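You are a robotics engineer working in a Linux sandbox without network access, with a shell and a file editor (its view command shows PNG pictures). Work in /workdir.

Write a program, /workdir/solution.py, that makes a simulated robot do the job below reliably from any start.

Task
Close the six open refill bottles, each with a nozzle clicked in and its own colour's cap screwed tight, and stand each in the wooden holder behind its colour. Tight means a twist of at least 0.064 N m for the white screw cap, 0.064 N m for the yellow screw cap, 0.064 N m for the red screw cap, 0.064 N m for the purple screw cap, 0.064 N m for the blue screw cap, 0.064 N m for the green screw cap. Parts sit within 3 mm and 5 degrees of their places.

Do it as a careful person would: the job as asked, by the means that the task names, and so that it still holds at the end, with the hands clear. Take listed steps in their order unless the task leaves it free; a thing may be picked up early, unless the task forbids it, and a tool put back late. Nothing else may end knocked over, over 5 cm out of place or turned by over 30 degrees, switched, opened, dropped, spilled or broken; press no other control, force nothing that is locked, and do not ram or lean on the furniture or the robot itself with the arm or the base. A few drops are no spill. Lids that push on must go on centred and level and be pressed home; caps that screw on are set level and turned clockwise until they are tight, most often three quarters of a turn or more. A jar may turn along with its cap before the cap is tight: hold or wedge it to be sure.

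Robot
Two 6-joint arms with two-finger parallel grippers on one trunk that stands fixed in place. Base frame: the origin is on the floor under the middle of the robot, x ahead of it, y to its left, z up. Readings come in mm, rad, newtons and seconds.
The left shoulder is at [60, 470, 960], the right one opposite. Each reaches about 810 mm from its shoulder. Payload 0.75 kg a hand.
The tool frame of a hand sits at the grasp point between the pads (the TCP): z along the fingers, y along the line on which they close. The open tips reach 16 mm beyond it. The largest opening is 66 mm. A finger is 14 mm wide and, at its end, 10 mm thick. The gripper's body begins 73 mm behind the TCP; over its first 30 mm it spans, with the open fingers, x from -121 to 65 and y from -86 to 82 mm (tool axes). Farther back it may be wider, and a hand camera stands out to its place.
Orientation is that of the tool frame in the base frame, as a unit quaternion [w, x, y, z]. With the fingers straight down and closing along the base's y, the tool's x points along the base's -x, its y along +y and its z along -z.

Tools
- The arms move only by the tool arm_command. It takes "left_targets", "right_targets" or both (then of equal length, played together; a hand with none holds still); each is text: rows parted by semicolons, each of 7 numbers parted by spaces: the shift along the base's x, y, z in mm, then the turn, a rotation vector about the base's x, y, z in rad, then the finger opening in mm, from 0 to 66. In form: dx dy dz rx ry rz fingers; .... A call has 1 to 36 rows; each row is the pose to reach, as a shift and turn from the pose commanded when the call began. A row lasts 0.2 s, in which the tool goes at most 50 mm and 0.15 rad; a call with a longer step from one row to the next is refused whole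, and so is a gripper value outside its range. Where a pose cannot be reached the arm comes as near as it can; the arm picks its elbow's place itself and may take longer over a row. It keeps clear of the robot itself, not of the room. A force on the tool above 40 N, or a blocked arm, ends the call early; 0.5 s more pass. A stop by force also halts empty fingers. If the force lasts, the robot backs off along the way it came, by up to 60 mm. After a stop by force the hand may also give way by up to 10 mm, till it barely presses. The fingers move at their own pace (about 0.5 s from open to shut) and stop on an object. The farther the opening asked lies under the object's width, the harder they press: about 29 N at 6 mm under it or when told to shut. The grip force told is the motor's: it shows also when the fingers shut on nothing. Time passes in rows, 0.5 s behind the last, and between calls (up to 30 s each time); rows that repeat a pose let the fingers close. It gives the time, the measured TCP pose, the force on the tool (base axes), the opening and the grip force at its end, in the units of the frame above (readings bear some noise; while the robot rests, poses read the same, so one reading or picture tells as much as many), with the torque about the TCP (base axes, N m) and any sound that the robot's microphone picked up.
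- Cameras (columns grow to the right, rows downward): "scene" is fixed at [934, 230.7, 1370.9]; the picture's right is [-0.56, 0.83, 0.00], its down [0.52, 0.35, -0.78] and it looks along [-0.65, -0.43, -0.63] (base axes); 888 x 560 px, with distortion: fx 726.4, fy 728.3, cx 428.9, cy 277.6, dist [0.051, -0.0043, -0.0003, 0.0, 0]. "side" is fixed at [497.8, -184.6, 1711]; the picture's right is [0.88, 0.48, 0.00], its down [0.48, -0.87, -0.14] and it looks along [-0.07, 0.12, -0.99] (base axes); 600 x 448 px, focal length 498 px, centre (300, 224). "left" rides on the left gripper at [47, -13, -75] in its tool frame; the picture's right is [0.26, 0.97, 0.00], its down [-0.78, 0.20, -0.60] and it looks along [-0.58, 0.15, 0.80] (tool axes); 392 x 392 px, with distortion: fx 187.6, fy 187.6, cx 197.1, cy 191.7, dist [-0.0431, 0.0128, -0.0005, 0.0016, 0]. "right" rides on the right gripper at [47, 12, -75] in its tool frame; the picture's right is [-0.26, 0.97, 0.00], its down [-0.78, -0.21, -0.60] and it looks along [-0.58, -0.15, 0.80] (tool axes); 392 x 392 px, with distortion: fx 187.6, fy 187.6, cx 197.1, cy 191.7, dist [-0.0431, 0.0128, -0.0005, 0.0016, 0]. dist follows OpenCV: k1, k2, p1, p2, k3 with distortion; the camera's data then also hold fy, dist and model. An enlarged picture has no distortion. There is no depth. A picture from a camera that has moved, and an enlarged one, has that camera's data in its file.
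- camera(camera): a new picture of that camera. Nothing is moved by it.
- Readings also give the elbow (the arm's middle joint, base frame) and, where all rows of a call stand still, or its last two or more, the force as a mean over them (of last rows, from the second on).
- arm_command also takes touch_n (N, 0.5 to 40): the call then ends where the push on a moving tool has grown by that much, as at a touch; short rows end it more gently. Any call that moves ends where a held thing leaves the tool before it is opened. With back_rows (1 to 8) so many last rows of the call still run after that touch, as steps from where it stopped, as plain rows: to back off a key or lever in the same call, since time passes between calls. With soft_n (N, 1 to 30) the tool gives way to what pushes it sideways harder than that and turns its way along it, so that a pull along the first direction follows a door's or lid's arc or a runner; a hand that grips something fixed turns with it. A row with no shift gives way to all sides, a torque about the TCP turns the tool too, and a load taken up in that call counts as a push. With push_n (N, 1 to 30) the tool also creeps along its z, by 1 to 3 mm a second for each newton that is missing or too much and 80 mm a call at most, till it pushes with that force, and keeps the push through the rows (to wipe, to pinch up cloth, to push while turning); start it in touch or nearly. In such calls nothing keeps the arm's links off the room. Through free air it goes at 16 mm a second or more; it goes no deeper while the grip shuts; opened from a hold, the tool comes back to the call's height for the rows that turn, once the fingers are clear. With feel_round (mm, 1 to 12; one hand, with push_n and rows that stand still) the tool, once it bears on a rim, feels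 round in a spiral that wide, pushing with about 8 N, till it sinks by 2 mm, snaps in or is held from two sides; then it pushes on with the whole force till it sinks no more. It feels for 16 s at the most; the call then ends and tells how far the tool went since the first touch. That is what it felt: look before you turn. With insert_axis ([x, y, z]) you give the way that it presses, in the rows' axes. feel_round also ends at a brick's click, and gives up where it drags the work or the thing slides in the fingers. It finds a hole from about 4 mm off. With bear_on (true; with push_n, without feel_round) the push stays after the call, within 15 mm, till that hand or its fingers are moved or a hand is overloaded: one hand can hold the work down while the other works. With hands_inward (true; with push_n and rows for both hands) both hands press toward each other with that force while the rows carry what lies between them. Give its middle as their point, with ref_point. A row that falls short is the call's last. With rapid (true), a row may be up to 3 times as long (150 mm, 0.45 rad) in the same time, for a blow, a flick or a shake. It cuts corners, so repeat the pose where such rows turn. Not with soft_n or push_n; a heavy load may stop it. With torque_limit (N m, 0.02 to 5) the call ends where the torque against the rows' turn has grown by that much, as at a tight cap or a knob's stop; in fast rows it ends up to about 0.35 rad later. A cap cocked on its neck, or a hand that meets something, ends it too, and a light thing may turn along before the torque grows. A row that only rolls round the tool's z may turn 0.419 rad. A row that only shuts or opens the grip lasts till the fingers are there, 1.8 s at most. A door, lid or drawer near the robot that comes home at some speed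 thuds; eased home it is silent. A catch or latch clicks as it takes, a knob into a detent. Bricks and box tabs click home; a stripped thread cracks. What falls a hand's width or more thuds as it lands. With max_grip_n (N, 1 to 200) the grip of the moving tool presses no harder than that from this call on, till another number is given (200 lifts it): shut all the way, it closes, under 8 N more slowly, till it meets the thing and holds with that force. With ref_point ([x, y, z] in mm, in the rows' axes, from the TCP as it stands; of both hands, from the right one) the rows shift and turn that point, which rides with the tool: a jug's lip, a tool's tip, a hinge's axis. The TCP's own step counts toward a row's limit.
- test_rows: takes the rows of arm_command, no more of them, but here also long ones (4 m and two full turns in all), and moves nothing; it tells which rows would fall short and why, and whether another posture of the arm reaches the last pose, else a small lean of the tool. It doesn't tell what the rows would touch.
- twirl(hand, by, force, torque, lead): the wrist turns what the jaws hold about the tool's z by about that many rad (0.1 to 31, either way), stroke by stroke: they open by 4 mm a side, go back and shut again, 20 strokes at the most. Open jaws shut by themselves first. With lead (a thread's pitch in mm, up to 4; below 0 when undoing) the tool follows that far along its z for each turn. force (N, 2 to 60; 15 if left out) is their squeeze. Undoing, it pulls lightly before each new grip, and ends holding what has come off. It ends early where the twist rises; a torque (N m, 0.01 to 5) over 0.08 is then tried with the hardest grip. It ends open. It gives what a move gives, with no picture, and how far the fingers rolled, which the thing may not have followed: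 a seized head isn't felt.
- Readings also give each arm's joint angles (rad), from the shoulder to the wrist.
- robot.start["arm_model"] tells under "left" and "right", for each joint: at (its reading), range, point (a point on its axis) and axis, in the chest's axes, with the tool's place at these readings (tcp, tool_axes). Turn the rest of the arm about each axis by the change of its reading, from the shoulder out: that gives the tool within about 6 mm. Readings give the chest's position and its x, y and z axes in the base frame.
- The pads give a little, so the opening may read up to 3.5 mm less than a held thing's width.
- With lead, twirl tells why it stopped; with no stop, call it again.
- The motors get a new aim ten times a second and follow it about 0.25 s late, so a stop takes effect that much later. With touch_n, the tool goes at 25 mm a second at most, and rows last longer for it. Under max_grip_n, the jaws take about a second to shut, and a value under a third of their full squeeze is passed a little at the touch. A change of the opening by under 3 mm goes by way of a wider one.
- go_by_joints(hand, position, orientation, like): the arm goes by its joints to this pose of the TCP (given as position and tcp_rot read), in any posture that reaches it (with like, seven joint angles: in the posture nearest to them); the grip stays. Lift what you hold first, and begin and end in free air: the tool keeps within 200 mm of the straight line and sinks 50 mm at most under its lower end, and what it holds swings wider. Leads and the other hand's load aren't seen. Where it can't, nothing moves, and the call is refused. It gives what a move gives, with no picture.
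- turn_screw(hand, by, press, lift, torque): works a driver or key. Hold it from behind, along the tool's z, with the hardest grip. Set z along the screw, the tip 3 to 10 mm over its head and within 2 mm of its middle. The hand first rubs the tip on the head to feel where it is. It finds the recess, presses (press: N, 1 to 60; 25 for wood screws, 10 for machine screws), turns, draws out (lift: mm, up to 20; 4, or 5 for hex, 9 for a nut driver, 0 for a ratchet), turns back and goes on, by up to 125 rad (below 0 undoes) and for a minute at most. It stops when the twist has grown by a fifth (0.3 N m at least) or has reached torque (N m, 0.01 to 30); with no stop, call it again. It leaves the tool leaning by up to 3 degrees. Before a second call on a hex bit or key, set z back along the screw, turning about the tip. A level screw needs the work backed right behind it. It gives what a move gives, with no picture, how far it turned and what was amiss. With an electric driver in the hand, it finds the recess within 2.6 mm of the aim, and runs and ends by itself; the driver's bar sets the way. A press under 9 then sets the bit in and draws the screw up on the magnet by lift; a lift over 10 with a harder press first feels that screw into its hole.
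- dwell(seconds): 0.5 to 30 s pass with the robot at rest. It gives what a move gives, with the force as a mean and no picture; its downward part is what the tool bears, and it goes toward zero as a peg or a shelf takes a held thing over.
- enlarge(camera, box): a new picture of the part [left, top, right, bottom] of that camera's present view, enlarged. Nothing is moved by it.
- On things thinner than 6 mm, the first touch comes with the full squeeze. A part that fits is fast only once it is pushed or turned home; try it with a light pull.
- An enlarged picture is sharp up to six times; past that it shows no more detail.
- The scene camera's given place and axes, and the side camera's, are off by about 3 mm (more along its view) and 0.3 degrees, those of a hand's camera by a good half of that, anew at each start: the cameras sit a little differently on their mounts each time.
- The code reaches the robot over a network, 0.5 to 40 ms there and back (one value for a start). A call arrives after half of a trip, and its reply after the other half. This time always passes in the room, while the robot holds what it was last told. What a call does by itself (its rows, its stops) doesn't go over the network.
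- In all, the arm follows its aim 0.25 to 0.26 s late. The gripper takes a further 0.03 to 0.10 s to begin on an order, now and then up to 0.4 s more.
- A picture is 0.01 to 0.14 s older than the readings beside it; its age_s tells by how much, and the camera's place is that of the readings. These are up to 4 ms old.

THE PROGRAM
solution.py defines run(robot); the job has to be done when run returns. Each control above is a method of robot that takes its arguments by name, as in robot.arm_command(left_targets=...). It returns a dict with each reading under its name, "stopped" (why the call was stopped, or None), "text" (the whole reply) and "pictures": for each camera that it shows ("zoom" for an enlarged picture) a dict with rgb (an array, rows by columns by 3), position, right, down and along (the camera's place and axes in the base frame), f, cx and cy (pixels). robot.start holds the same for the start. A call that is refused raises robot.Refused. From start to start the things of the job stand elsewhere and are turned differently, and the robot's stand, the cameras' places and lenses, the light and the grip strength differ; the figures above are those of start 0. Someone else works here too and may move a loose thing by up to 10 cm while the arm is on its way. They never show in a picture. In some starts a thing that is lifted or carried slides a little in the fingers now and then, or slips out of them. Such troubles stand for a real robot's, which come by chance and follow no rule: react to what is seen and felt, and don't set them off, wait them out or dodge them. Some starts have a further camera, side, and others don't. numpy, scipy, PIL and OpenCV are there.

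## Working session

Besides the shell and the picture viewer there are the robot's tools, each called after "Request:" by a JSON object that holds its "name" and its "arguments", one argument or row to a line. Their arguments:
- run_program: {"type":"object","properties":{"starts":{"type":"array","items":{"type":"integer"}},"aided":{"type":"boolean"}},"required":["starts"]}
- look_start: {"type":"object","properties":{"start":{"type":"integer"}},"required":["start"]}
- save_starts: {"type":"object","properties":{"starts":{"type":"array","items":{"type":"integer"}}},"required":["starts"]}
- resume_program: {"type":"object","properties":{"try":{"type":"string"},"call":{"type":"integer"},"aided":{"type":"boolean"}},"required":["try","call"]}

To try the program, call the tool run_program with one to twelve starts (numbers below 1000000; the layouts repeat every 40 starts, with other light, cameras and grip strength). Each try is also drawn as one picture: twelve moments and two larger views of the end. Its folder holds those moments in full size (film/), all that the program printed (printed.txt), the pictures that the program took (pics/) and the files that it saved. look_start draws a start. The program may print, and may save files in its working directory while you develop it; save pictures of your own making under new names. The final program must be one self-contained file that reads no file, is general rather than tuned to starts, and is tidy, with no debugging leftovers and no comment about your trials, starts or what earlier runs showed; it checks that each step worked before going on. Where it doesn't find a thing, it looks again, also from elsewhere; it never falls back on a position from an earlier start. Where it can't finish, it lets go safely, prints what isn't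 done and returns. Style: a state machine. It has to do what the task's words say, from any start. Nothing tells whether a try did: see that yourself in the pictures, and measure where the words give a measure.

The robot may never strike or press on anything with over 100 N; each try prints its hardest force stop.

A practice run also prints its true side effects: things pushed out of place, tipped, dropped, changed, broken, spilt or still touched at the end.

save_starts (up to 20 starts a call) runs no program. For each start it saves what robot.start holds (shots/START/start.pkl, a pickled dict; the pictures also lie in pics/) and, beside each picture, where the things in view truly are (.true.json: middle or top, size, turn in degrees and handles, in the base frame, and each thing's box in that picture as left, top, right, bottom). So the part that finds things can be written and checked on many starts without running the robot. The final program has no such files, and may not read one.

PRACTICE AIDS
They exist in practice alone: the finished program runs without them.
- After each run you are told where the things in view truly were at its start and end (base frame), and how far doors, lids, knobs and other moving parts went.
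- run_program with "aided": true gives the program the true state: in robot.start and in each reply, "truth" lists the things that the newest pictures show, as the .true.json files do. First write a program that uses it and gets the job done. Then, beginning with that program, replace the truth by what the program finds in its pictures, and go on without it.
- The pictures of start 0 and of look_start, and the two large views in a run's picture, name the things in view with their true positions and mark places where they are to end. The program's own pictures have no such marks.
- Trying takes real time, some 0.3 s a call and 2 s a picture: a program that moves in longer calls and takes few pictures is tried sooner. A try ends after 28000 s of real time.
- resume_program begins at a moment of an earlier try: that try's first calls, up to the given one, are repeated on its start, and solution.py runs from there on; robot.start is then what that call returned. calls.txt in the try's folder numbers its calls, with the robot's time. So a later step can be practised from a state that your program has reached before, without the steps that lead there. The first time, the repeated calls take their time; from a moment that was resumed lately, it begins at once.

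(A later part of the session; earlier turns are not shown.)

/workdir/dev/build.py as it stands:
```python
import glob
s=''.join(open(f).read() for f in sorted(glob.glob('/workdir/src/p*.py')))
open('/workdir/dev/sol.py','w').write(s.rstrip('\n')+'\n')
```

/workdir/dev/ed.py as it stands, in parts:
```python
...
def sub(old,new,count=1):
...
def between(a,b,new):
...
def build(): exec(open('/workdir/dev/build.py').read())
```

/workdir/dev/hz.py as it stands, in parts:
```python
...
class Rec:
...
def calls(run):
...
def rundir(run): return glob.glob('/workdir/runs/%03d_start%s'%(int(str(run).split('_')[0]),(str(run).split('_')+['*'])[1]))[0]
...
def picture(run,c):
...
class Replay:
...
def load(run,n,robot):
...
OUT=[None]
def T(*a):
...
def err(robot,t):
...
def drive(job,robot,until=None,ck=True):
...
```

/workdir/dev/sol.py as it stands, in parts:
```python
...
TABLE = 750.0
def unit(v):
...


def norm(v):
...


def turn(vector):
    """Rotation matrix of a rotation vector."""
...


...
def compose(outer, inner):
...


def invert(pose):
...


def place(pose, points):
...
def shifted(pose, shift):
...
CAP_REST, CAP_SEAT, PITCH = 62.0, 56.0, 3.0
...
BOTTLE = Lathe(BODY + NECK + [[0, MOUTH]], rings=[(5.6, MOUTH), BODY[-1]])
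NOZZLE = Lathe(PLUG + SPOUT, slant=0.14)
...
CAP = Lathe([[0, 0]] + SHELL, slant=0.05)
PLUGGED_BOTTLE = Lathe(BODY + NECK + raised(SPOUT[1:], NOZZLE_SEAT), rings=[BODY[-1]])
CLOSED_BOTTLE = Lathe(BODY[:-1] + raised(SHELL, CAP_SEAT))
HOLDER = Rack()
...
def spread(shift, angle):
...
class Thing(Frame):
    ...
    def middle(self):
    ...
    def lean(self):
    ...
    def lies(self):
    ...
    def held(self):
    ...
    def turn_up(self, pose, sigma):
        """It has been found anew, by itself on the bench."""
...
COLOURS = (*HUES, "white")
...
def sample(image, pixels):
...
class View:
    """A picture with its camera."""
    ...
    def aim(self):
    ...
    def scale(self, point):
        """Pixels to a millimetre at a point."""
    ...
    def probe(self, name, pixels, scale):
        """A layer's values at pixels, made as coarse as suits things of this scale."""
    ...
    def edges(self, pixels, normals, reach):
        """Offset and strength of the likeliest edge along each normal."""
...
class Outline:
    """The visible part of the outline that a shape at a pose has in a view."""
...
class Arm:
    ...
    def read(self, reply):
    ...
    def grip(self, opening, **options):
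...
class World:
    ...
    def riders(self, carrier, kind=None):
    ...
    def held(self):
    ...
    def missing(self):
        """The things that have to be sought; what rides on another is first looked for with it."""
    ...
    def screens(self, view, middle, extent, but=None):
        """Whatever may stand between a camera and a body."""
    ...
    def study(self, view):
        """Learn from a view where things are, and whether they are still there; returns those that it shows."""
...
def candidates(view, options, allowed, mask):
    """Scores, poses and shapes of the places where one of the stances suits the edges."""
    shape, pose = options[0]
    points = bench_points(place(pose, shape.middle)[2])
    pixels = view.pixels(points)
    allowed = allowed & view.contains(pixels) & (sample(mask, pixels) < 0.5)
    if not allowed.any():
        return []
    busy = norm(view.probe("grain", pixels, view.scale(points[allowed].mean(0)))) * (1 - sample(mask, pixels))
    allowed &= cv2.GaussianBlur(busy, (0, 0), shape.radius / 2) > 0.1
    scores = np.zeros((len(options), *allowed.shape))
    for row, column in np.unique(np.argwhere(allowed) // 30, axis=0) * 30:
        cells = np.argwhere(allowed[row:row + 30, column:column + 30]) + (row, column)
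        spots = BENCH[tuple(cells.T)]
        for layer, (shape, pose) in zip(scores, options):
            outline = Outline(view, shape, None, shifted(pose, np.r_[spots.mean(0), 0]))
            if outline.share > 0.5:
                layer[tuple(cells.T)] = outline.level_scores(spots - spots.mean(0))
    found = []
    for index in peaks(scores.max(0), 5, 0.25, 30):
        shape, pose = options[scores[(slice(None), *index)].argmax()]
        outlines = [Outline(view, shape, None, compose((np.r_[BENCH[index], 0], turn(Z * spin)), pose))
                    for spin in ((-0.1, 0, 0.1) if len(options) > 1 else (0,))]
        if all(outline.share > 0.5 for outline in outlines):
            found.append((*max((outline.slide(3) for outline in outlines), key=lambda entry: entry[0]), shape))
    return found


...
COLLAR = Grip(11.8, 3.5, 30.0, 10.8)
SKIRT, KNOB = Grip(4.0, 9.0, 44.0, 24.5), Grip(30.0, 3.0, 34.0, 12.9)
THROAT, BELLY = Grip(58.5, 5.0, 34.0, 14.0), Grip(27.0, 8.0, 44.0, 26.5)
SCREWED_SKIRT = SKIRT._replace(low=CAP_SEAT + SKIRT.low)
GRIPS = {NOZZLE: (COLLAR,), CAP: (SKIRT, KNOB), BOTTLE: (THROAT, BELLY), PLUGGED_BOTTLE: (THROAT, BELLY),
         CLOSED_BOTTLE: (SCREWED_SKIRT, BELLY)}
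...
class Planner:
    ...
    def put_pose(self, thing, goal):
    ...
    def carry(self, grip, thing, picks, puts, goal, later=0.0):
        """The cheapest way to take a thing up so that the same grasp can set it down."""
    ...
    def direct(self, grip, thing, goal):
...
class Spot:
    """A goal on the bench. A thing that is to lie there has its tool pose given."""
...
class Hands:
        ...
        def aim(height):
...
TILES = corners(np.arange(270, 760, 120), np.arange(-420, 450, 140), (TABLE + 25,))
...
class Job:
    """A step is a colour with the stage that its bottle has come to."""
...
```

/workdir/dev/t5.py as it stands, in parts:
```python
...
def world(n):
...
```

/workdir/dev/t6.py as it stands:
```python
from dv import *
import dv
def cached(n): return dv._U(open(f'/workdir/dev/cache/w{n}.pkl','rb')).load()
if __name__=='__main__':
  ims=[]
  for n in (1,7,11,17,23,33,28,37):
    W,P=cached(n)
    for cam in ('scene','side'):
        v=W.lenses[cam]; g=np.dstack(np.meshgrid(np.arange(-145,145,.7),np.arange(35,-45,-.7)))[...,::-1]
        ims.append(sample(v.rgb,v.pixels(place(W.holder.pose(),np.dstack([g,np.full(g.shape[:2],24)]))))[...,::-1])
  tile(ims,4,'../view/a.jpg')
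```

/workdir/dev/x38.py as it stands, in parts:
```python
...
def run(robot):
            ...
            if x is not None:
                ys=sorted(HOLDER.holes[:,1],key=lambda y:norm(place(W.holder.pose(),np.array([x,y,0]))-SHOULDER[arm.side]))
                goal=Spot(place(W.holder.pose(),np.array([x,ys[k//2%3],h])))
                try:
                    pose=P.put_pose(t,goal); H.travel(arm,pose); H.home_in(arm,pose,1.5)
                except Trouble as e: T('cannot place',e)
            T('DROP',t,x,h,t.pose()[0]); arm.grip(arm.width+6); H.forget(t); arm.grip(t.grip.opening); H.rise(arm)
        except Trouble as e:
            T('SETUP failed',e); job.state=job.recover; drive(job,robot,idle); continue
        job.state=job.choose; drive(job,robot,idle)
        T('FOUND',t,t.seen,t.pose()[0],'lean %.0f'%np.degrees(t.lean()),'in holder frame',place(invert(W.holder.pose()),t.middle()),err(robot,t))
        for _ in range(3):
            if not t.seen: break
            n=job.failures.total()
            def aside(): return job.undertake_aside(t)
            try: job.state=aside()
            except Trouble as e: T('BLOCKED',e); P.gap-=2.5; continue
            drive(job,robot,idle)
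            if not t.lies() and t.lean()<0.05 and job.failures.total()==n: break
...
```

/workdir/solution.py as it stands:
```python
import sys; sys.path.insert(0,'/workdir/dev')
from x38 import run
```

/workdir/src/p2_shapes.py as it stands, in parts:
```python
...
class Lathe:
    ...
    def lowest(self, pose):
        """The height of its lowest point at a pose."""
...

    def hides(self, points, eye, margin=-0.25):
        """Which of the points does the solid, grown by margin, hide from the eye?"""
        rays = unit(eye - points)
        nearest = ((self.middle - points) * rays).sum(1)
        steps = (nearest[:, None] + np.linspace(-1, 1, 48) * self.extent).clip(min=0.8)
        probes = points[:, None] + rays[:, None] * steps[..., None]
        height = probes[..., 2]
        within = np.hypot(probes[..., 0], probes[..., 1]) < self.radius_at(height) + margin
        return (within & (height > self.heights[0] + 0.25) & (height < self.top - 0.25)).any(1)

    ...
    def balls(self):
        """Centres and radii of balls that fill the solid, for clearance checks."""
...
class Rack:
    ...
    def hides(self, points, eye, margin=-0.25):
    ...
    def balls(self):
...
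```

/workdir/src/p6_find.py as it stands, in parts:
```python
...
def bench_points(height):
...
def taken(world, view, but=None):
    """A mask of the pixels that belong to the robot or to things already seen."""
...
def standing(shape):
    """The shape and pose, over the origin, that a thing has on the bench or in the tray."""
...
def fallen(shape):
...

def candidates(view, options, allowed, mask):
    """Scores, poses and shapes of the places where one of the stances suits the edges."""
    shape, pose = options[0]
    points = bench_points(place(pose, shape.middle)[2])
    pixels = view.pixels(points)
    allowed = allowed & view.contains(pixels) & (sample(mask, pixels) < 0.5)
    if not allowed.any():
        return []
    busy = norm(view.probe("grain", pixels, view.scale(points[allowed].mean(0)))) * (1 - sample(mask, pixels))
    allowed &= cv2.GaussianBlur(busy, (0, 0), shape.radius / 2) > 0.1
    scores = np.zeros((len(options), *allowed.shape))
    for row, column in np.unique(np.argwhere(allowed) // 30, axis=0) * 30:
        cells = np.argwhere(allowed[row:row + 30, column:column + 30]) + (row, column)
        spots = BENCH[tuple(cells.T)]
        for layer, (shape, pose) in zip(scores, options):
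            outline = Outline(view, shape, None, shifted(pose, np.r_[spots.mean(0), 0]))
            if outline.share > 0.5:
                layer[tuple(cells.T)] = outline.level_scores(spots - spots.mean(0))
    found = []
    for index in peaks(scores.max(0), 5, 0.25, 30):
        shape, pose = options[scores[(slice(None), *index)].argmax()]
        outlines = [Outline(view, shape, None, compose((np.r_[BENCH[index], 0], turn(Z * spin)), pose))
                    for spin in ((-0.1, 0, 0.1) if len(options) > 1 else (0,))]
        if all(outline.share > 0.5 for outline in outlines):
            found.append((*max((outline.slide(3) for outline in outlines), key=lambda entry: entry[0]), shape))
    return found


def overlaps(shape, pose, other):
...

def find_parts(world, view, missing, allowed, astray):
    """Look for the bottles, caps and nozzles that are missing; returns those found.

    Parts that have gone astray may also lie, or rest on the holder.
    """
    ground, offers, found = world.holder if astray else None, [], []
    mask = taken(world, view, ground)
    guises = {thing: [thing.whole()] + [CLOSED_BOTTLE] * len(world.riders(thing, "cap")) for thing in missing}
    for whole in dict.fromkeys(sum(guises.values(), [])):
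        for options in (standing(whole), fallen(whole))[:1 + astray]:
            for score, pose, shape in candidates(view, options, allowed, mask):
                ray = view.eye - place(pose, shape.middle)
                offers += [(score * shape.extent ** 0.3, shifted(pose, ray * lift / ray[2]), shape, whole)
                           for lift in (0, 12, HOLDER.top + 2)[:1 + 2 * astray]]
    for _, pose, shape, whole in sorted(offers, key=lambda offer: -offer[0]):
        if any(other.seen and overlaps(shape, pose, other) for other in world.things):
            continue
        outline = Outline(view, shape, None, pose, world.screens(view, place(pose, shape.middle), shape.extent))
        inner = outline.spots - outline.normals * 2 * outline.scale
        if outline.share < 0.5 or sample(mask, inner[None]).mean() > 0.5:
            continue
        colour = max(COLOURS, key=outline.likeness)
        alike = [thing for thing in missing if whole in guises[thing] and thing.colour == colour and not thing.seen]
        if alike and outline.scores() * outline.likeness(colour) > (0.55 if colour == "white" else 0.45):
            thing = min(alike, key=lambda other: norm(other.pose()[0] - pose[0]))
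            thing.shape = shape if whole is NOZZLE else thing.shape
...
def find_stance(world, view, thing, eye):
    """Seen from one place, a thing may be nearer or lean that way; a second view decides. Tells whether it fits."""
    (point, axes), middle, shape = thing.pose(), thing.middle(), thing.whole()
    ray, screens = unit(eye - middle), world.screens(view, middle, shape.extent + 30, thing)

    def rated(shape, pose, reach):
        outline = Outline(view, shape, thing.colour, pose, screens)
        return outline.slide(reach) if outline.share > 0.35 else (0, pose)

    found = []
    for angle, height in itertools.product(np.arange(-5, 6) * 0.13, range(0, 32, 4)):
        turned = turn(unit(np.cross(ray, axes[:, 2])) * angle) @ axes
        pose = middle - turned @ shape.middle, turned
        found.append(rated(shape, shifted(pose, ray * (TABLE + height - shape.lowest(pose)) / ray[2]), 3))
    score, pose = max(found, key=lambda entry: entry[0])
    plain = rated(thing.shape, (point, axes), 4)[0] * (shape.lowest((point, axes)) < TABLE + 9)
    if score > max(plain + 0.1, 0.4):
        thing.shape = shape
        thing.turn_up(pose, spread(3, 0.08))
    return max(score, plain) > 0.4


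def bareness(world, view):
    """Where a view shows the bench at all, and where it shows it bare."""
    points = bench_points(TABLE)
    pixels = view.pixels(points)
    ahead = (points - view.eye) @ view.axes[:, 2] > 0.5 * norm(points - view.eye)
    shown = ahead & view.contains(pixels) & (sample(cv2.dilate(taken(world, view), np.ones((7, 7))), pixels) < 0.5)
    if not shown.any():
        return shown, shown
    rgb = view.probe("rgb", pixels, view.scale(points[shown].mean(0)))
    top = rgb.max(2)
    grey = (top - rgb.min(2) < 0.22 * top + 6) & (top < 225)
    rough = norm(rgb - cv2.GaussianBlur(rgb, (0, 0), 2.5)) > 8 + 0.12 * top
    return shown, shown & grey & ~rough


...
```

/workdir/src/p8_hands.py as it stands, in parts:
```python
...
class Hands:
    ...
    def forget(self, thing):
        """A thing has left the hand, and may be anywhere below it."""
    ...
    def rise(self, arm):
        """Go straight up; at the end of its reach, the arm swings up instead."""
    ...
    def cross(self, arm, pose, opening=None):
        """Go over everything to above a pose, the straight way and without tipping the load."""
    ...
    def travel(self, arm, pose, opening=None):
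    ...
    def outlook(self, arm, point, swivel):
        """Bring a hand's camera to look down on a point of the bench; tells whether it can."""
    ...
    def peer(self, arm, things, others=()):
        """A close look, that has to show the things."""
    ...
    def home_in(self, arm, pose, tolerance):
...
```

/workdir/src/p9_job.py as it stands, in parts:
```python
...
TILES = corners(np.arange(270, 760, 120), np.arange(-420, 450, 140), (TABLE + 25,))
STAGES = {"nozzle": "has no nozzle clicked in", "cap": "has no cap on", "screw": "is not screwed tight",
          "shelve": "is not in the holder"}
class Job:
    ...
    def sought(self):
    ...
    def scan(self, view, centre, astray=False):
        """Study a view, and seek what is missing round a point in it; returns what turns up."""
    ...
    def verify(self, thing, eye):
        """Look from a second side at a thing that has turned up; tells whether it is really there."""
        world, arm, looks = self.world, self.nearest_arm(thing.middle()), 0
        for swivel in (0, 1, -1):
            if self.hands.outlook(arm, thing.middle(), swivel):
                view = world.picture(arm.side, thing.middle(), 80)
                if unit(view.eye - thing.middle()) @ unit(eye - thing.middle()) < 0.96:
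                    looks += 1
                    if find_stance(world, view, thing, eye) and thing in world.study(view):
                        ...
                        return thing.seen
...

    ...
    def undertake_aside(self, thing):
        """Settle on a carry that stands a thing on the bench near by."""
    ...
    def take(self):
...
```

View /workdir/view/a.jpg

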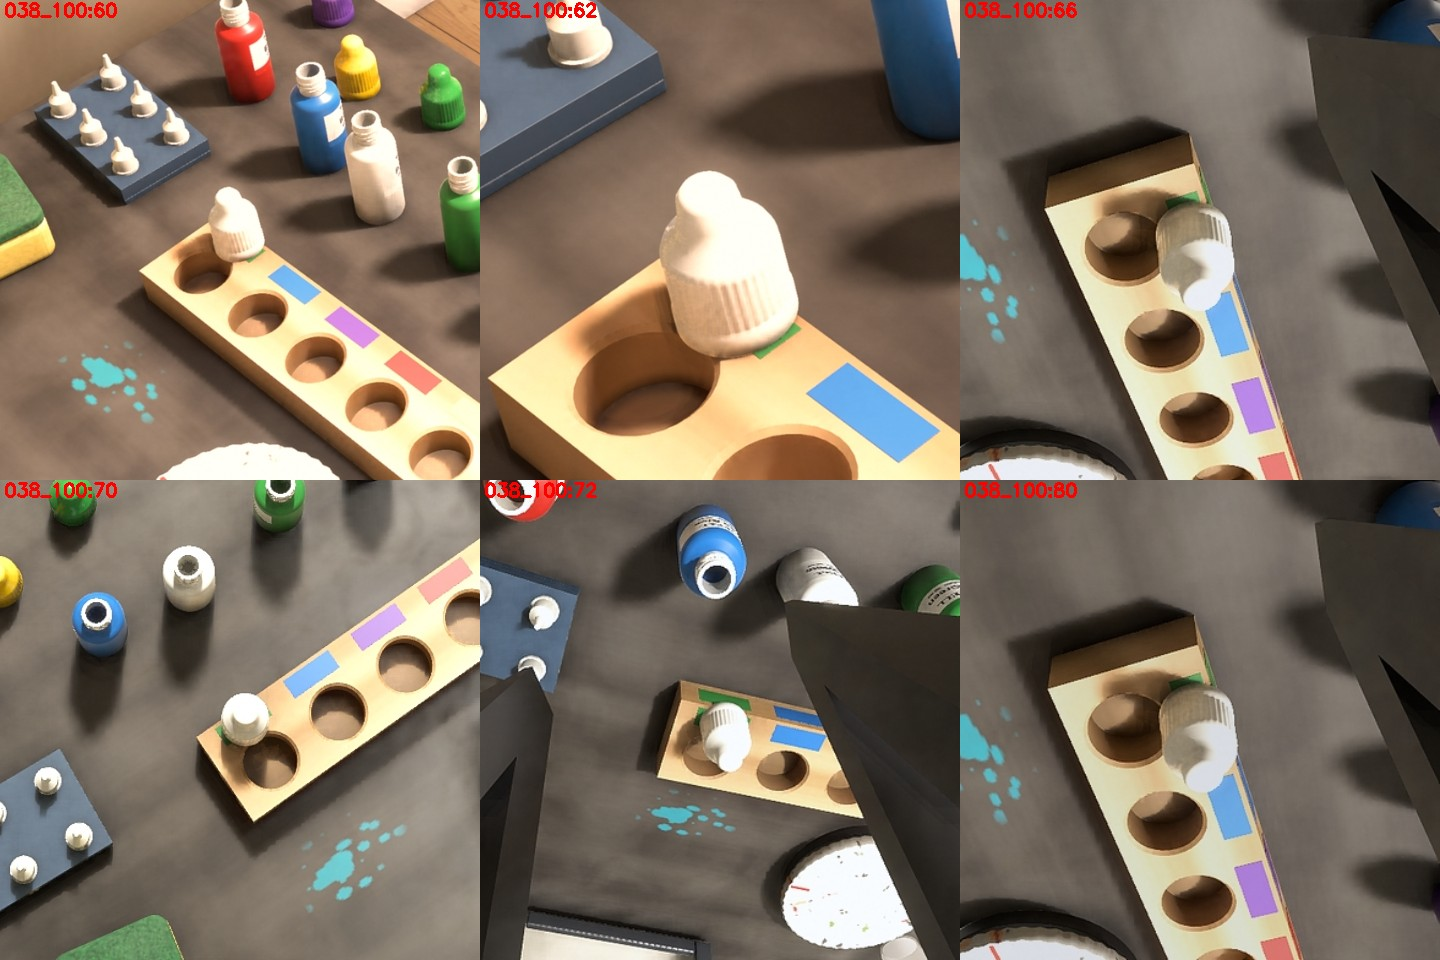

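```bash
cd /workdir/dev; cp sol.py /tmp/sol_038.py; cat > grab.py <<'E'
# collect for each drop: the world state at the start of the search, and the first pictures (with arm readings)
from hz import *
import re
out={}
for s in (94,95,99,100,102,103):
    run='038_%d'%s; L=open(rundir(run)+'/trace.txt').read().split('\n'); C=calls(run)
    for i,l in enumerate(L):
        if l.startswith('DROP'):
            j=next(k for k in range(i,len(L)) if L[k].startswith('== ') and 'search' in L[k]); n=int(L[j].split()[1])
            e=next(k for k in range(j,len(L)) if L[k].startswith('END')); end=int(L[e].split()[1])
            pics=[k for k in range(n+1,end+1) if C[k][1]=='enlarge']
            print(run,n,l[:30],[(k,C[k][2]['camera'][:2],C[k][2]['box'][2]-C[k][2]['box'][0]) for k in pics[:8]])
E
python3 grab.py
```

```text
038_94 58 DROP green cap -20 32 [ 464.76 [(60, 'sc', 326), (62, 'si', 172), (64, 'ri', 155), (66, 'sc', 328), (68, 'si', 174), (70, 'sc', 349), (72, 'si', 175), (74, 'sc', 302)]
038_94 280 DROP blue bottle -62 100 [ 423 [(282, 'sc', 316), (284, 'sc', 148), (286, 'ri', 93), (288, 'sc', 148), (289, 'si', 100)]
038_94 379 DROP purple cap 6 32 [ 492.28  [(382, 'sc', 325), (384, 'si', 173), (386, 'ri', 154), (388, 'ri', 66), (390, 'ri', 99), (392, 'ri', 99), (394, 'sc', 148)]
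038_94 406 DROP nozzle None 100 [ 486.2   [(408, 'sc', 343), (410, 'si', 174), (412, 'si', 100), (414, 'ri', 91), (416, 'sc', 148), (417, 'si', 100)]
038_94 435 DROP yellow bottle -36 30 [397 [(438, 'sc', 283), (440, 'sc', 148), (442, 'le', 97), (444, 'sc', 148), (445, 'si', 100)]
038_94 506 DROP red cap -20 100 [ 465.89  [(508, 'sc', 313), (510, 'sc', 148), (512, 'si', 172), (514, 'ri', 155), (516, 'sc', 328), (518, 'sc', 148), (520, 'si', 173), (522, 'sc', 301)]
038_94 732 DROP white bottle -70 100 [ 41 [(734, 'sc', 315), (736, 'sc', 148), (738, 'ri', 99), (740, 'sc', 148), (741, 'si', 100)]
038_95 75 DROP green cap -20 32 [ 546.41 [(77, 'sc', 294), (79, 'sc', 148), (81, 'si', 200), (83, 'ri', 153), (85, 'sc', 293), (87, 'sc', 148), (89, 'si', 201), (91, 'sc', 306)]
038_95 319 DROP white bottle -62 100 [ 50 [(321, 'sc', 291), (323, 'sc', 148), (325, 'ri', 98), (327, 'sc', 148), (328, 'si', 100)]
038_95 375 DROP yellow cap 6 32 [575.48 - [(377, 'sc', 291), (379, 'sc', 148), (381, 'si', 201), (383, 'si', 100), (385, 'ri', 89), (387, 'ri', 84), (389, 'ri', 92), (391, 'ri', 142)]
038_95 626 DROP nozzle None 100 [ 582.66  [(628, 'sc', 319), (630, 'si', 200), (632, 'si', 100), (634, 'ri', 95), (636, 'sc', 148), (637, 'si', 100)]
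038_95 718 DROP red bottle -36 30 [ 483.1 [(720, 'sc', 308), (722, 'sc', 148), (724, 'ri', 92), (726, 'sc', 148), (727, 'si', 100), (729, 'sc', 309), (731, 'sc', 148), (733, 'ri', 94)]
038_95 801 DROP blue cap -20 100 [432.05  [(803, 'sc', 276), (805, 'si', 202), (807, 'ri', 155), (809, 'sc', 265), (811, 'si', 203), (813, 'sc', 282), (815, 'sc', 148), (817, 'si', 203)]
038_95 1059 DROP purple bottle -70 100 [50 [(1061, 'sc', 262), (1063, 'sc', 148), (1065, 'le', 98), (1067, 'sc', 148), (1068, 'si', 100)]
038_99 53 DROP purple cap -20 32 [ 374.2 [(55, 'sc', 339), (57, 'sc', 148), (59, 'ri', 94), (61, 'sc', 148), (62, 'si', 100)]
038_99 111 DROP yellow bottle -62 100 [46 [(113, 'sc', 367), (115, 'sc', 148), (117, 'le', 99), (119, 'sc', 148), (120, 'si', 100)]
038_99 174 DROP green cap 6 32 [535.39 12 [(177, 'sc', 382), (179, 'si', 166), (181, 'si', 100), (183, 'le', 152), (185, 'sc', 376), (187, 'si', 165), (189, 'si', 100), (191, 'sc', 409)]
038_99 391 DROP nozzle None 100 [ 503.66  [(393, 'sc', 368), (395, 'si', 180), (397, 'si', 100), (399, 'ri', 97), (401, 'ri', 90), (403, 'ri', 95), (405, 'ri', 155), (407, 'sc', 371)]
038_99 648 DROP red bottle -36 30 [ 444.7 [(650, 'sc', 354), (652, 'sc', 148), (654, 'ri', 98), (656, 'sc', 148), (657, 'si', 100)]
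038_99 712 DROP blue cap -20 100 [509.57  [(714, 'sc', 375), (716, 'si', 167), (718, 'le', 154), (720, 'le', 65), (722, 'sc', 376), (724, 'si', 165), (726, 'sc', 373), (728, 'si', 171)]
038_99 961 DROP white bottle -70 100 [457 [(963, 'sc', 360), (965, 'sc', 148), (967, 'ri', 98), (969, 'sc', 148), (970, 'si', 100)]
038_100 58 DROP white cap -20 32 [ 529.2  [(60, 'sc', 366), (62, 'sc', 148), (64, 'ri', 97), (66, 'ri', 98), (68, 'ri', 98), (70, 'si', 170), (72, 'ri', 154), (74, 'sc', 373)]
038_100 382 DROP red bottle -62 100 [ 484. [(384, 'sc', 355), (386, 'sc', 148), (388, 'ri', 97), (390, 'sc', 148), (391, 'si', 100)]
038_100 437 DROP green cap 6 32 [ 554.37 - [(439, 'sc', 382), (441, 'si', 171), (443, 'ri', 154), (445, 'sc', 373), (447, 'si', 169), (449, 'sc', 405), (451, 'si', 173), (453, 'sc', 345)]
038_100 670 DROP nozzle None 100 [ 529.72  [(672, 'sc', 333), (674, 'sc', 148), (676, 'ri', 91), (678, 'sc', 148), (679, 'si', 100)]
038_100 820 DROP blue bottle -36 30 [ 441. [(822, 'sc', 339), (824, 'sc', 148), (826, 'ri', 93), (828, 'sc', 148), (829, 'si', 100)]
038_100 879 DROP yellow cap -20 100 [ 526. [(882, 'sc', 385), (884, 'sc', 150), (886, 'ri', 99), (888, 'ri', 92), (890, 'ri', 97), (892, 'sc', 150), (893, 'si', 100), (895, 'si', 168)]
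038_100 1163 DROP purple bottle -70 100 [ 4 [(1165, 'sc', 354), (1167, 'sc', 148), (1169, 'ri', 98), (1171, 'sc', 148), (1172, 'si', 100)]
038_102 62 DROP red cap -20 32 [ 514.7  - [(64, 'sc', 315), (66, 'sc', 148), (68, 'si', 169), (70, 'ri', 154), (72, 'sc', 306), (74, 'sc', 148), (76, 'si', 170), (78, 'sc', 330)]
038_102 260 DROP white bottle -62 100 [ 47 [(262, 'sc', 309), (264, 'sc', 148), (266, 'ri', 91), (268, 'ri', 92), (270, 'ri', 92), (272, 'si', 168), (274, 'si', 100), (276, 'ri', 92)]
038_102 400 DROP purple cap 6 32 [ 541.71  [(402, 'sc', 310), (404, 'si', 170), (406, 'ri', 155), (408, 'sc', 306), (410, 'si', 170), (412, 'sc', 321), (414, 'si', 173), (416, 'sc', 331)]
038_102 620 DROP nozzle None 100 [ 531.69  [(622, 'sc', 338), (624, 'si', 168), (626, 'si', 100), (628, 'ri', 92), (630, 'sc', 148), (631, 'si', 100)]
038_102 645 DROP green bottle -36 30 [ 435 [(647, 'sc', 296), (649, 'sc', 148), (651, 'ri', 97), (653, 'sc', 148), (654, 'si', 100)]
038_102 701 DROP blue cap -20 100 [515.61  [(703, 'sc', 300), (705, 'sc', 148), (707, 'si', 170), (709, 'si', 100), (711, 'ri', 155), (713, 'sc', 306), (715, 'sc', 148), (717, 'si', 169)]
038_102 981 DROP yellow bottle -70 100 [46 [(983, 'sc', 275), (985, 'sc', 148), (987, 'le', 97), (989, 'sc', 148), (990, 'si', 100)]
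038_103 58 DROP green cap -20 32 [ 470.76 [(60, 'sc', 343), (62, 'si', 167), (64, 'si', 100), (66, 'ri', 154), (68, 'sc', 370), (70, 'si', 168), (72, 'sc', 330), (74, 'si', 169)]
038_103 274 DROP yellow bottle -62 100 [45 [(276, 'sc', 445), (278, 'sc', 174), (280, 'le', 91), (282, 'sc', 174), (283, 'si', 100)]
038_103 365 DROP white cap 6 32 [ 496.39 - [(367, 'sc', 360), (369, 'si', 168), (371, 'ri', 152), (373, 'sc', 370), (375, 'si', 168), (377, 'sc', 351), (379, 'si', 165), (381, 'sc', 330)]
038_103 646 DROP nozzle None 100 [ 483.71  [(648, 'sc', 323), (650, 'sc', 148), (652, 'ri', 91), (654, 'sc', 148), (655, 'si', 100)]
038_103 670 DROP red bottle -36 30 [ 455.6 [(672, 'sc', 367), (674, 'sc', 148), (676, 'ri', 91), (678, 'sc', 148), (679, 'si', 100)]
038_103 746 DROP blue cap -20 100 [ 470.2  [(748, 'sc', 369), (750, 'sc', 148), (752, 'si', 166), (754, 'ri', 153), (756, 'sc', 370), (758, 'sc', 148), (760, 'si', 167), (762, 'sc', 351)]
038_103 991 DROP purple bottle -70 100 [42 [(993, 'sc', 407), (995, 'sc', 157), (997, 'le', 97), (999, 'sc', 157), (1000, 'si', 100)]
```

```bash
cd /workdir/dev; cat > /tmp/e3.py <<'E'
import sys; sys.path.insert(0,'/workdir/dev')
from ed import *
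sub('''    def hides(self, points, eye, margin=-0.25):
        return self.block.hides(points, eye, margin)
''','''    def hides(self, points, eye, margin=-0.25):
        """Which of the points does it hide from the eye? What stands in a hole shows through its mouth."""
        exits = points + (eye - points) * ((self.top - points[:, 2:]) / (eye[2] - points[:, 2:])).clip(0, 1)
        inside = [norm((at[:, None] - self.holes)[..., :2]) < self.hole_radius - 1 for at in (points, exits)]
        return self.block.hides(points, eye, margin) & ~(inside[0] & inside[1]).any(1)
''')
between('def candidates(','''    shape, pose = options[0]''','''def stances(world, shape, astray):
    """Groups of stances, each with where it can occur. A part that has gone astray may lie, or rest on the holder."""
    if not astray:
        return [(standing(shape), True)]
    local = place(invert(world.holder.pose()), bench_points(TABLE))
    over = (abs(local) < HOLDER.half + 6)[..., :2].all(2)
    in_hole = norm((local[:, :, None] - HOLDER.holes)[..., :2]).min(2) < 6

    def lifted(options, height):
        return [(shape, shifted(pose, Z * height)) for _, pose in options]

    upright = [(shape, (Z * TABLE, np.eye(3)))]
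    return [(standing(shape), ~over), (fallen(shape), True), (lifted(fallen(shape), HOLDER.top), over),
            (lifted(upright, HOLDER.top), over), (lifted(upright, HOLDER.floor), in_hole)]


def candidates(view, options, allowed, mask):
    """Scores, poses and shapes of the places where one of the stances suits the edges."""
''')
between('def find_parts(','''        outline = Outline(view, shape, None, pose, world.screens(view, place(pose, shape.middle), shape.extent))''','''def find_parts(world, view, missing, allowed, astray):
    """Look for the bottles, caps and nozzles that are missing; returns those found."""
    ground, offers, found = world.holder if astray else None, [], []
    mask = taken(world, view, ground)
    guises = {thing: [thing.whole()] + [CLOSED_BOTTLE] * len(world.riders(thing, "cap")) for thing in missing}
    for shape in dict.fromkeys(sum(guises.values(), [])):
        for options, where in stances(world, shape, astray):
            offers += [(*offer, shape) for offer in candidates(view, options, allowed & where, mask)]
    for _, pose, shape, whole in sorted(offers, key=lambda offer: -offer[0] * offer[2].extent ** 0.3):
        if any(other.seen and other is not ground and overlaps(shape, pose, other) for other in world.things):
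            continue
''')
sub('np.arange(-5, 6) * 0.13, range(0, 32, 4)','np.arange(-12, 13) * 0.14, range(0, 32, 4)')
build()
E
python3 /tmp/e3.py
cat > bed.py <<'E'
from hz import *
import io
DROPS=[('038_94',58,'green','cap',774),('038_94',379,'purple','cap',756),('038_94',506,'red','cap',774),('038_95',75,'green','cap',774),('038_95',375,'yellow','cap',756),('038_99',174,'green','cap',756),('038_99',712,'blue','cap',774),('038_100',58,'white','cap',774),('038_100',437,'green','cap',756),('038_100',879,'yellow','cap',774),('038_102',62,'red','cap',774),('038_102',400,'purple','cap',756),('038_102',701,'blue','cap',774),('038_103',58,'green','cap',774),('038_103',365,'white','cap',756),('038_103',746,'blue','cap',774),('038_102',260,'white','bottle',0)]
CC={}
def setup(run,n):
    if run not in CC: CC[run]=calls(run)
    C=CC[run]; R=Replay.__new__(Replay); R.run=run; R.c=C; R.stop=1e9; R.last={'clock':0}; R.tr=[]; job=load(run,n,R); W=job.world
    wide={}
    for k in range(n+1,n+40):
        c=C[k]
        if c[1]=='enlarge':
            cam=c[2]['camera']; w=c[2]['box'][2]-c[2]['box'][0]; key=cam if cam in W.fixed else 'hand'
            if w>(200 if cam=='scene' else 130): wide.setdefault(key,k)
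    def view(k):
        c=C[k]; r=next(C[j][3] for j in range(k,0,-1) if 'left_position' in C[j][3])
        for a in W.arms.values(): a.read(r)
        return View(picture(run,c)['pictures']['zoom'],W.cameras[c[2]['camera']])
    return job,wide,view
if __name__=='__main__':
  for run,n,col,kind,z in [DROPS[int(a)] for a in sys.argv[1:]] or DROPS:
    line='%s %d %s z%d:'%(run,n,col,z)
    for cam in ('scene','side','hand'):
        job,wide,view=setup(run,n); W=job.world; t=(W.caps if kind=='cap' else W.bottles)[col]; drop=t.pose()[0]
        if cam not in wide: continue
        job.lost={x for x in W.missing() if x is not t}
        t0=time.process_time(); v=view(wide[cam]); f=job.scan(v,t.middle(),True); eye=v.eye
        line+=' | %s '%cam
        if f:
            line+='%s l%.0f w%d'%((t.pose()[0]-drop*[1,1,0]).round().astype(int),np.degrees(t.lean()),len(t.witnesses))
            other='hand' if cam!='hand' else 'scene'
            if other in wide:
                v2=view(wide[other]); ok=find_stance(W,v2,t,eye); sh=ok and t in W.study(v2)
                line+=' -> %s %s %s l%.0f'%(ok,sh,(t.pose()[0]-drop*[1,1,0]).round().astype(int),np.degrees(t.lean()))
        else: line+='-'
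        line+=' (%.0fs)'%(time.process_time()-t0)
    print(line,flush=True)
E
export OMP_NUM_THREADS=1; (python3 bed.py 0 1 2 3 4 5 6 7 > /tmp/b1.txt 2>&1 &  python3 bed.py 8 9 10 11 12 13 14 15 16 > /tmp/b2.txt 2>&1; wait); cat /tmp/b1.txt /tmp/b2.txt
```

```text
038_94 58 green z774: | scene [  0   0 774] l0 w1 -> True True [  1   1 773] l1 (17s) | side [  0   0 774] l0 w1 -> True True [  4   2 770] l3 (16s) | hand [  1   0 774] l0 w1 -> True True [  0   1 773] l0 (14s)
038_94 379 purple z756: | scene [ -1   0 756] l0 w1 -> True True [ -1   0 756] l0 (16s) | side [  1   0 774] l0 w1 -> True True [ 11   1 755] l39 (14s) | hand [ -1  -1 756] l0 w1 -> True True [ -1   0 756] l0 (13s)
038_94 506 red z774: | scene [  0   0 774] l0 w1 -> True True [  1   0 773] l1 (21s) | side [  0   0 774] l0 w1 -> True True [  3   2 770] l0 (18s) | hand [  1   0 774] l0 w1 -> True True [  0   0 774] l0 (17s)
038_95 75 green z774: | scene [ -1   1 774] l0 w1 -> True True [  1   1 773] l1 (17s) | side [  0   1 774] l0 w1 -> True True [  3   3 770] l1 (15s) | hand [  0   1 774] l0 w1 -> True True [  0   1 774] l1 (14s)
038_95 375 yellow z756: | scene [  2  -5 787] l93 w0 -> True True [  2   5 780] l135 (18s) | side [  0  -1 756] l0 w1 -> True True [  0  -1 756] l0 (13s) | hand [-12  -9 787] l93 w0 -> True False [  1   1 763] l78 (15s)
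038_99 174 green z756: | scene [ -2   0 756] l0 w1 -> True False [ -2   0 756] l0 (15s) | side [  0   1 756] l0 w1 -> True False [  0   1 756] l0 (15s) | hand [-11  10 787] l93 w0 -> True True [ -2   4 787] l138 (13s)
038_99 712 blue z774: | scene [  0   0 774] l0 w1 -> True True [  1  -1 773] l0 (17s) | side [  0   0 774] l0 w1 -> True True [  1  -1 773] l0 (16s) | hand [  0   0 774] l0 w1 -> True True [  0  -1 774] l2 (14s)
038_100 58 white z774: | scene [  0   1 774] l0 w1 -> True True [  1   2 775] l1 (16s) | side [  0   2 774] l0 w1 -> True True [  1   2 775] l1 (15s) | hand [  1   2 774] l0 w1 -> True True [  0   2 774] l0 (15s)
038_100 437 green z756: | scene [  2   3 774] l0 w1 -> True True [ -1  -1 762] l6 (15s) | side [ -2   0 774] l0 w1 -> True True [ -1  -1 757] l1 (16s) | hand [  0  -1 756] l0 w1 -> True True [  0  -1 756] l0 (13s)
038_100 879 yellow z774: | scene [  2   2 774] l0 w1 -> True True [  2   2 774] l1 (29s) | side [  2   2 774] l0 w1 -> True True [  2   2 774] l1 (16s) | hand [  2   2 774] l0 w1 -> True True [  2   2 774] l1 (15s)
038_102 62 red z774: | scene [  0   0 774] l0 w1 -> True True [  2   1 770] l1 (19s) | side [  0   0 774] l0 w1 -> True True [  2   1 770] l1 (16s) | hand [  0   0 774] l0 w1 -> True True [  1  -1 777] l1 (15s)
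038_102 400 purple z756: | scene [  0   1 756] l0 w1 -> True True [  0   1 756] l0 (15s) | side [  1   3 774] l0 w1 -> True True [  2   2 754] l2 (14s) | hand [  0   1 756] l0 w1 -> True True [  0   1 756] l0 (13s)
038_102 701 blue z774: | scene [  0   1 774] l0 w1 -> True True [  1   1 773] l1 (18s) | side [  0   0 774] l0 w1 -> True True [  3   2 770] l1 (14s) | hand [  1   0 774] l0 w1 -> True True [  0   1 774] l1 (15s)
038_103 58 green z774: | scene [ -2   0 774] l0 w1 -> True True [  0   0 773] l1 (16s) | side [ -2  -1 774] l0 w1 -> True True [  2   2 770] l1 (15s) | hand [ -1   0 774] l0 w1 -> True True [ -2   0 774] l1 (15s)
038_103 365 white z756: | scene [  0   1 756] l0 w1 -> True True [  0   1 756] l0 (16s) | side [  0   1 756] l0 w1 -> True True [  0   1 756] l0 (14s) | hand [  0   1 756] l0 w1 -> True True [  0   1 756] l0 (13s)
038_103 746 blue z774: | scene [  0   2 774] l0 w1 -> True True [  1   2 774] l1 (16s) | side [  0   2 774] l0 w1 -> True True [  3   4 770] l1 (15s) | hand [  1   2 774] l0 w1 -> True True [  0   2 774] l1 (15s)
038_102 260 white z0: | scene [ 21 -62 764] l93 w1 -> True False [ 21 -62 764] l93 (18s) | side [-26 -40 764] l86 w1 -> True True [-26 -40 763] l85 (18s) | hand - (4s)
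```

```bash
cd /workdir/dev; cat > /tmp/e4.py <<'E'
import sys; sys.path.insert(0,'/workdir/dev')
from ed import *
sub('(lifted(upright, HOLDER.top), over),','(lifted(upright, HOLDER.top), over & ~in_hole),')
sub('def candidates(view, options, allowed, mask):','def candidates(view, options, allowed, mask, screens):')
sub('''compose((np.r_[BENCH[index], 0], turn(Z * spin)), pose))
''','''compose((np.r_[BENCH[index], 0], turn(Z * spin)), pose), screens)
''')
sub('''    mask = taken(world, view, ground)
    guises''','''    mask, screens = taken(world, view, ground), [(HOLDER, world.holder.pose(), -0.25)] * astray
    guises''')
sub('candidates(view, options, allowed & where, mask)]','candidates(view, options, allowed & where, mask, screens)]')
between('''    found = []
    for angle, height in''','def bareness','''    plain, found = rated(thing.shape, (point, axes), 4)[0], []
    if plain > 0.65:
        return True
    for angle, height in itertools.product(np.arange(-12, 13) * 0.14, range(0, 32, 4)):
        turned = turn(unit(np.cross(ray, axes[:, 2])) * angle) @ axes
        pose = middle - turned @ shape.middle, turned
        found.append(rated(shape, shifted(pose, ray * (TABLE + height - shape.lowest(pose)) / ray[2]), 3))
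    score, pose = max(found, key=lambda entry: entry[0])
    if score > max(plain + 0.1, 0.5):
        thing.shape = shape
        thing.turn_up(pose, spread(3, 0.08))
    print('SC %.2f %.2f'%(plain,score))
    return score > 0.5 or plain > 0.4


''')
build()
E
python3 /tmp/e4.py
export OMP_NUM_THREADS=1; (python3 bed.py 1 4 5 7 0 > /tmp/b1.txt 2>&1 &  python3 bed.py 8 11 14 16 > /tmp/b2.txt 2>&1; wait); cat /tmp/b1.txt /tmp/b2.txt
```

```text
SC 0.64 0.64
038_94 379 purple z756: | scene [ -1   0 756] l0 w1 -> True True [ -1   0 756] l0 (16s) | side [ -4  -1 756] l0 w1 -> True True [ -1  -1 756] l0 (13s) | hand [ -1  -1 756] l0 w1 -> True True [ -1   0 756] l0 (10s)
SC 0.63 0.62
SC 0.33 0.69
SC 0.58 0.61
038_95 375 yellow z756: | scene [  0  -1 756] l0 w1 -> True True [  0  -1 756] l0 (16s) | side [ -4   0 774] l0 w1 -> True True [  3   1 751] l1 (14s) | hand [  0  -1 756] l0 w1 -> True True [  0  -1 756] l0 (13s)
SC 0.27 0.71
038_99 174 green z756: | scene [ -2   0 756] l0 w1 -> True False [ -2   0 756] l0 (13s) | side [  1  -6 774] l0 w1 -> True False [  5 -12 769] l96 (15s) | hand [  1   0 756] l0 w1 -> True True [  0   0 756] l0 (10s)
038_100 58 white z774: | scene [  0   1 774] l0 w1 -> True True [  0   2 774] l0 (15s) | side [  0   2 774] l0 w1 -> True True [  0   2 774] l0 (12s) | hand [  1   2 774] l0 w1 -> True True [  1   2 774] l0 (11s)
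SC 0.56 0.56
SC 0.56 0.61
SC 0.63 0.63
038_94 58 green z774: | scene [  0   0 774] l0 w1 -> True True [  0   0 774] l0 (18s) | side [  0   0 774] l0 w1 -> True True [  0   0 774] l0 (15s) | hand [  1   0 774] l0 w1 -> True True [  0   0 774] l0 (14s)
SC 0.65 0.65
038_100 437 green z756: | scene [  0  -2 756] l0 w1 -> True True [  0  -1 756] l0 (14s) | side [ -3   2 756] l0 w1 -> True True [  0  -1 756] l0 (16s) | hand [  0  -1 756] l0 w1 -> True True [  0  -1 756] l0 (10s)
038_102 400 purple z756: | scene [  0   1 756] l0 w1 -> True True [  0   1 756] l0 (13s) | side [  0   0 756] l0 w1 -> True True [  0   0 756] l0 (12s) | hand [  0   0 756] l0 w1 -> True True [  0   0 756] l0 (10s)
038_103 365 white z756: | scene [  0   1 756] l0 w1 -> True True [  0   1 756] l0 (13s) | side [  0   1 756] l0 w1 -> True True [  0   1 756] l0 (12s) | hand [  0   1 756] l0 w1 -> True True [  0   1 756] l0 (11s)
SC 0.59 0.61
038_102 260 white z0: | scene [ 21 -62 764] l93 w1 -> True False [ 21 -62 764] l93 (18s) | side [-26 -40 764] l86 w1 -> True True [-26 -40 763] l85 (14s) | hand - (4s)
```

```bash
cd /workdir/dev; cat > /tmp/e5.py <<'E'
import sys; sys.path.insert(0,'/workdir/dev')
from ed import *
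sub('''    print('SC %.2f %.2f'%(plain,score))
''','')
sub('if plain > 0.65:','if plain > 0.55:')
sub('def candidates(view, options, allowed, mask, screens):','def candidates(view, options, colours, allowed, mask, screens):')
sub('''    busy = norm(view.probe("grain", pixels, view.scale(points[allowed].mean(0)))) * (1 - sample(mask, pixels))
    allowed &= cv2.GaussianBlur(busy, (0, 0), shape.radius / 2) > 0.1
''','''    scale, free = view.scale(points[allowed].mean(0)), 1 - sample(mask, pixels)
    allowed &= cv2.GaussianBlur(norm(view.probe("grain", pixels, scale)) * free, (0, 0), shape.radius / 2) > 0.1
    allowed &= cv2.blur(sum(view.probe(colour, pixels, scale) for colour in colours) * free, (21, 21)) > 0.02
''')
sub('''        for options, where in stances(world, shape, astray):
            offers += [(*offer, shape) for offer in candidates(view, options, allowed & where, mask, screens)]
''','''        colours = {thing.colour for thing in missing if shape in guises[thing]}
        for options, where in stances(world, shape, astray):
            offers += [(*offer, shape) for offer in candidates(view, options, colours, allowed & where, mask, screens)]
''')
between('GRIPS = {NOZZLE','TILTS = ','''GRIPS = {NOZZLE: (COLLAR, COLLAR._replace(opening=19.0)),
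         CAP: (SKIRT, KNOB, KNOB._replace(opening=21.0)),
         BOTTLE: (THROAT, BELLY, THROAT._replace(opening=22.0)),
         PLUGGED_BOTTLE: (THROAT, BELLY, THROAT._replace(opening=22.0)),
         CLOSED_BOTTLE: (SCREWED_SKIRT, BELLY, KNOB._replace(low=CAP_SEAT + KNOB.low, opening=21.0))}
''')
build()
E
python3 /tmp/e5.py; grep -n "first.witnesses" -B6 -A26 sol.py | sed -n 1,50p; cat t7.py | head -40
```

```text
2145-    def search(self):
2146-        """Seek what is missing: first where it was last, then ever farther off and from the hands."""
2147-        world, hands = self.world, self.hands
2148-        if world.holder in self.sought():
2149-            return self.find_holder
2150-        first = self.sought()[0]
2151:        kin = [first] if first.witnesses else [thing for thing in world.placed() if thing.kind == first.kind]
2152-        focus = np.r_[np.mean([thing.middle()[:2] for thing in kin or [world.holder]], 0), TABLE + 25]
2153-        tiles = [focus, *sorted(TILES, key=lambda tile: norm(tile - focus))]
2154-        for by_hand, centres in ((False, tiles[:1]), (True, tiles[:1]), (False, tiles[1:]), (True, tiles[1:22])):
2155-            for index, centre in enumerate(centres):
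2156-                arm = self.nearest_arm(centre)
2157-                for name in [arm.side] if by_hand else world.fixed:
2158-                    if not by_hand:
2159-                        self.park()
2160-                    elif not hands.outlook(arm, centre, 0.8 * (index % 3 - 1) * (index > 0)):
2161-                        continue
2162-                    view = world.picture(name, centre, 130)
2163-                    found, eye = self.scan(view, centre, astray=True), view.eye
2164-                    for thing in found:
2165-                        world.study_closely([name], [thing], 50)
2166-                    for thing in found:
2167-                        thing.placed = thing.seen = bool(thing.seen and thing.witnesses and self.verify(thing, eye))
2168-                    if first.seen:
2169-                        self.planner.take_stock()
2170-                        return self.choose
2171-        print(f"The {first} was not found.")
2172-        self.lost.add(first)
2173-        self.hands.forget(first)
2174-        return self.choose
2175-
2176-    def choose(self):
2177-        world = self.world
from t6 import *
def tag(c):
    if not np.isfinite(c.cost): return 'X'
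    R=c.station.pose[1]; return '%s%d%s(%.0f)'%(c.station.arm.side[0],round(np.degrees(np.arccos(min(1,-R[2,2])))*np.sign(-R[2,0]+1e-6)),'' if c.goal.carrier else ('L' if c.goal.laid else '>'),c.cost)
def move(P,t,goal,log):
    for k in range(3):
        c=P.route(t,goal); log.append(tag(c))
        if not np.isfinite(c.cost): return False
        t.shape=t.whole()
        if c.goal.laid: t.restart(compose(c.goal.laid,compose(invert(c.station.pose),t.pose())),np.zeros(6))
        else: t.restart((c.goal.origin(),np.eye(3)),np.zeros(6))
        if c.goal is goal: return True
for n in eval(sys.argv[1]):
    W,P=cached(n); t0=time.time(); holes={c:Socket(W.holder,HOLDER.holes[k]-Z*19) for c,k in label_order(P.votes).items()}
    order=sorted(holes,key=lambda c:-min(norm(holes[c].origin()-s) for s in SHOULDER.values())); out=[]
    for c in order:
        B,C=W.bottles[c],W.caps[c]; log=[c[0]+':']; g=Socket(B,Z*NOZZLE_SEAT)
        NN=[t for t in W.placed() if t.kind=='nozzle']
        if NN:
            N=min(NN,key=lambda t:(P.direct(t,g).cost,P.pick_table(t).min()))
            move(P,N,g,log); W.things.remove(N)
        B.shape=PLUGGED_BOTTLE
        try: s=P.workplace(B,C,holes[c])
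        except Trouble: s=None; log.append('NOPLACE')
        if s is not None: log.append('M'); move(P,B,Spot(s),log)
        log.append('C'); move(P,C,Socket(B,Z*62),log); W.things.remove(C); B.shape=CLOSED_BOTTLE
        log.append('S%.0f'%P.screw_costs(B.pose()[0],[B]).min()); move(P,B,holes[c],log); out.append(' '.join(log))
    print(n,W.holder.pose()[0][:2].round(),'%.0fs'%(time.time()-t0),' | '.join(out),flush=True)
```

```bash
cd /workdir/dev; cat > /tmp/e6.py <<'E'
import sys; sys.path.insert(0,'/workdir/dev')
from ed import *
sub('''        tiles = [focus, *sorted(TILES, key=lambda tile: norm(tile - focus))]
        for by_hand, centres in ((False, tiles[:1]), (True, tiles[:1]), (False, tiles[1:]), (True, tiles[1:22])):
            for index, centre in enumerate(centres):
''','''        tiles = sorted(TILES, key=lambda tile: norm(tile - focus))
        for by_hand, centres in ((False, [focus]), (True, [focus] * 3), (False, tiles), (True, tiles[:21])):
            for centre, swivel in zip(centres, itertools.cycle(SWIVELS)):
''')
sub('hands.outlook(arm, centre, 0.8 * (index % 3 - 1) * (index > 0))','hands.outlook(arm, centre, swivel)')
sub('for swivel in (0, 1, -1):','for swivel in SWIVELS:')
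sub('''STAGES = {''','''SWIVELS = (0.0, 0.9, -0.9)
STAGES = {''')
build()
E
python3 /tmp/e6.py; cat > x39.py <<'E'
from hz import *
def idle(job): return job.state.__name__=='choose' and not job.sought() and not job.world.held()
def run(robot):
    robot=Rec(robot); OUT[0]=open('trace.txt','w'); job=Job(robot); W,P,H=job.world,job.planner,job.hands
    k0=int(robot.start['left_position'][0]*10); rng=np.random.default_rng(k0)
    drive(job,robot,lambda j:j.holes and idle(j)); sol.TILES=sol.TILES[:0]
    cols=list(rng.permutation(COLOURS))
    # thing, x in the holder's frame, height of foot, direction to topple in the holder's frame
    tests=[(W.bottles[cols[0]],-27-50,1,X),(W.caps[cols[2]],6 if k0%2 else -20,32,None),(W.bottles[cols[1]],-27-15.5,1,Y),(W.bottles[cols[3]],-27-38,1,unit(X+0.5*Y))]
    for k,(t,x,h,way) in enumerate(tests):
        job.step=(t.colour,'test%d'%k)
        try:
            if not t.seen: continue
            centres,radii=P.balls([t,W.holder]); best=None
            for y in np.arange(-112.5,113,45 if way is None else 9):
                p=place(W.holder.pose(),np.array([x,y,h]))
                line=p[:2]+np.outer(np.linspace(0,70,8),(W.holder.pose()[1]@(way if way is not None else 0*X))[:2])
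                room=(norm(line[:,None]-centres[:,:2])-radii).min()
                if room>17:
                    c=P.direct(GRIPS[t.shape][0],t,Spot(p))
                    if np.isfinite(c.cost) and (best is None or c.cost-0.05*min(room,40)<best[0]): best=(c.cost-0.05*min(room,40),c)
            if not best: T('SKIP',k); continue
            c=best[1]; H.take(t,c.station); arm=c.station.arm; H.rise(arm)
            pose=P.put_pose(t,c.goal); H.travel(arm,pose); H.home_in(arm,shifted(pose,Z*20),2); H.peer(arm,[t]); H.home_in(arm,H.aim(t,c.goal,4*(way is not None)),1.5)
            if way is not None:
                d=W.holder.pose()[1]@way; Rr=turn(np.cross(Z,d)*0.55); piv=t.pose()[0]+d*14; p,a=arm.pose()
                H.home_in(arm,(piv+Rr@(p-piv),Rr@a),2.0)
            T('DROP',t,x,h,t.pose()[0]); arm.grip(50); H.forget(t); H.rise(arm)
        except Trouble as e:
            T('SETUP failed',e)
            if t.held(): t.parent.grip(50); H.forget(t)
            job.state=job.recover; drive(job,robot,idle); continue
        job.state=job.choose; drive(job,robot,idle)
        T('FOUND',t,t.seen,t.pose()[0],'lean %.0f'%np.degrees(t.lean()),'in holder frame',place(invert(W.holder.pose()),t.middle()),'axis',W.holder.pose()[1].T@t.pose()[1][:,2],err(robot,t))
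        for _ in range(4):
            if not t.seen or P.gap<-3: break
            n=job.failures.total()
            try: job.state=job.undertake_aside(t)
            except Trouble as e: T('BLOCKED',e); P.gap-=2.5; continue
            T('GRIP',job.carry.station.grip)
            drive(job,robot,idle)
            if not t.lies() and t.lean()<0.05 and job.failures.total()==n: break
        P.gap=2.5
        T('RESULT',t,t.seen,t.pose()[0],'lean %.0f'%np.degrees(t.lean()),err(robot,t))
E
cd ..; sed -i 's/x38/x39/' solution.py; python3 -c "import solution"
```

```text
(no output)
```

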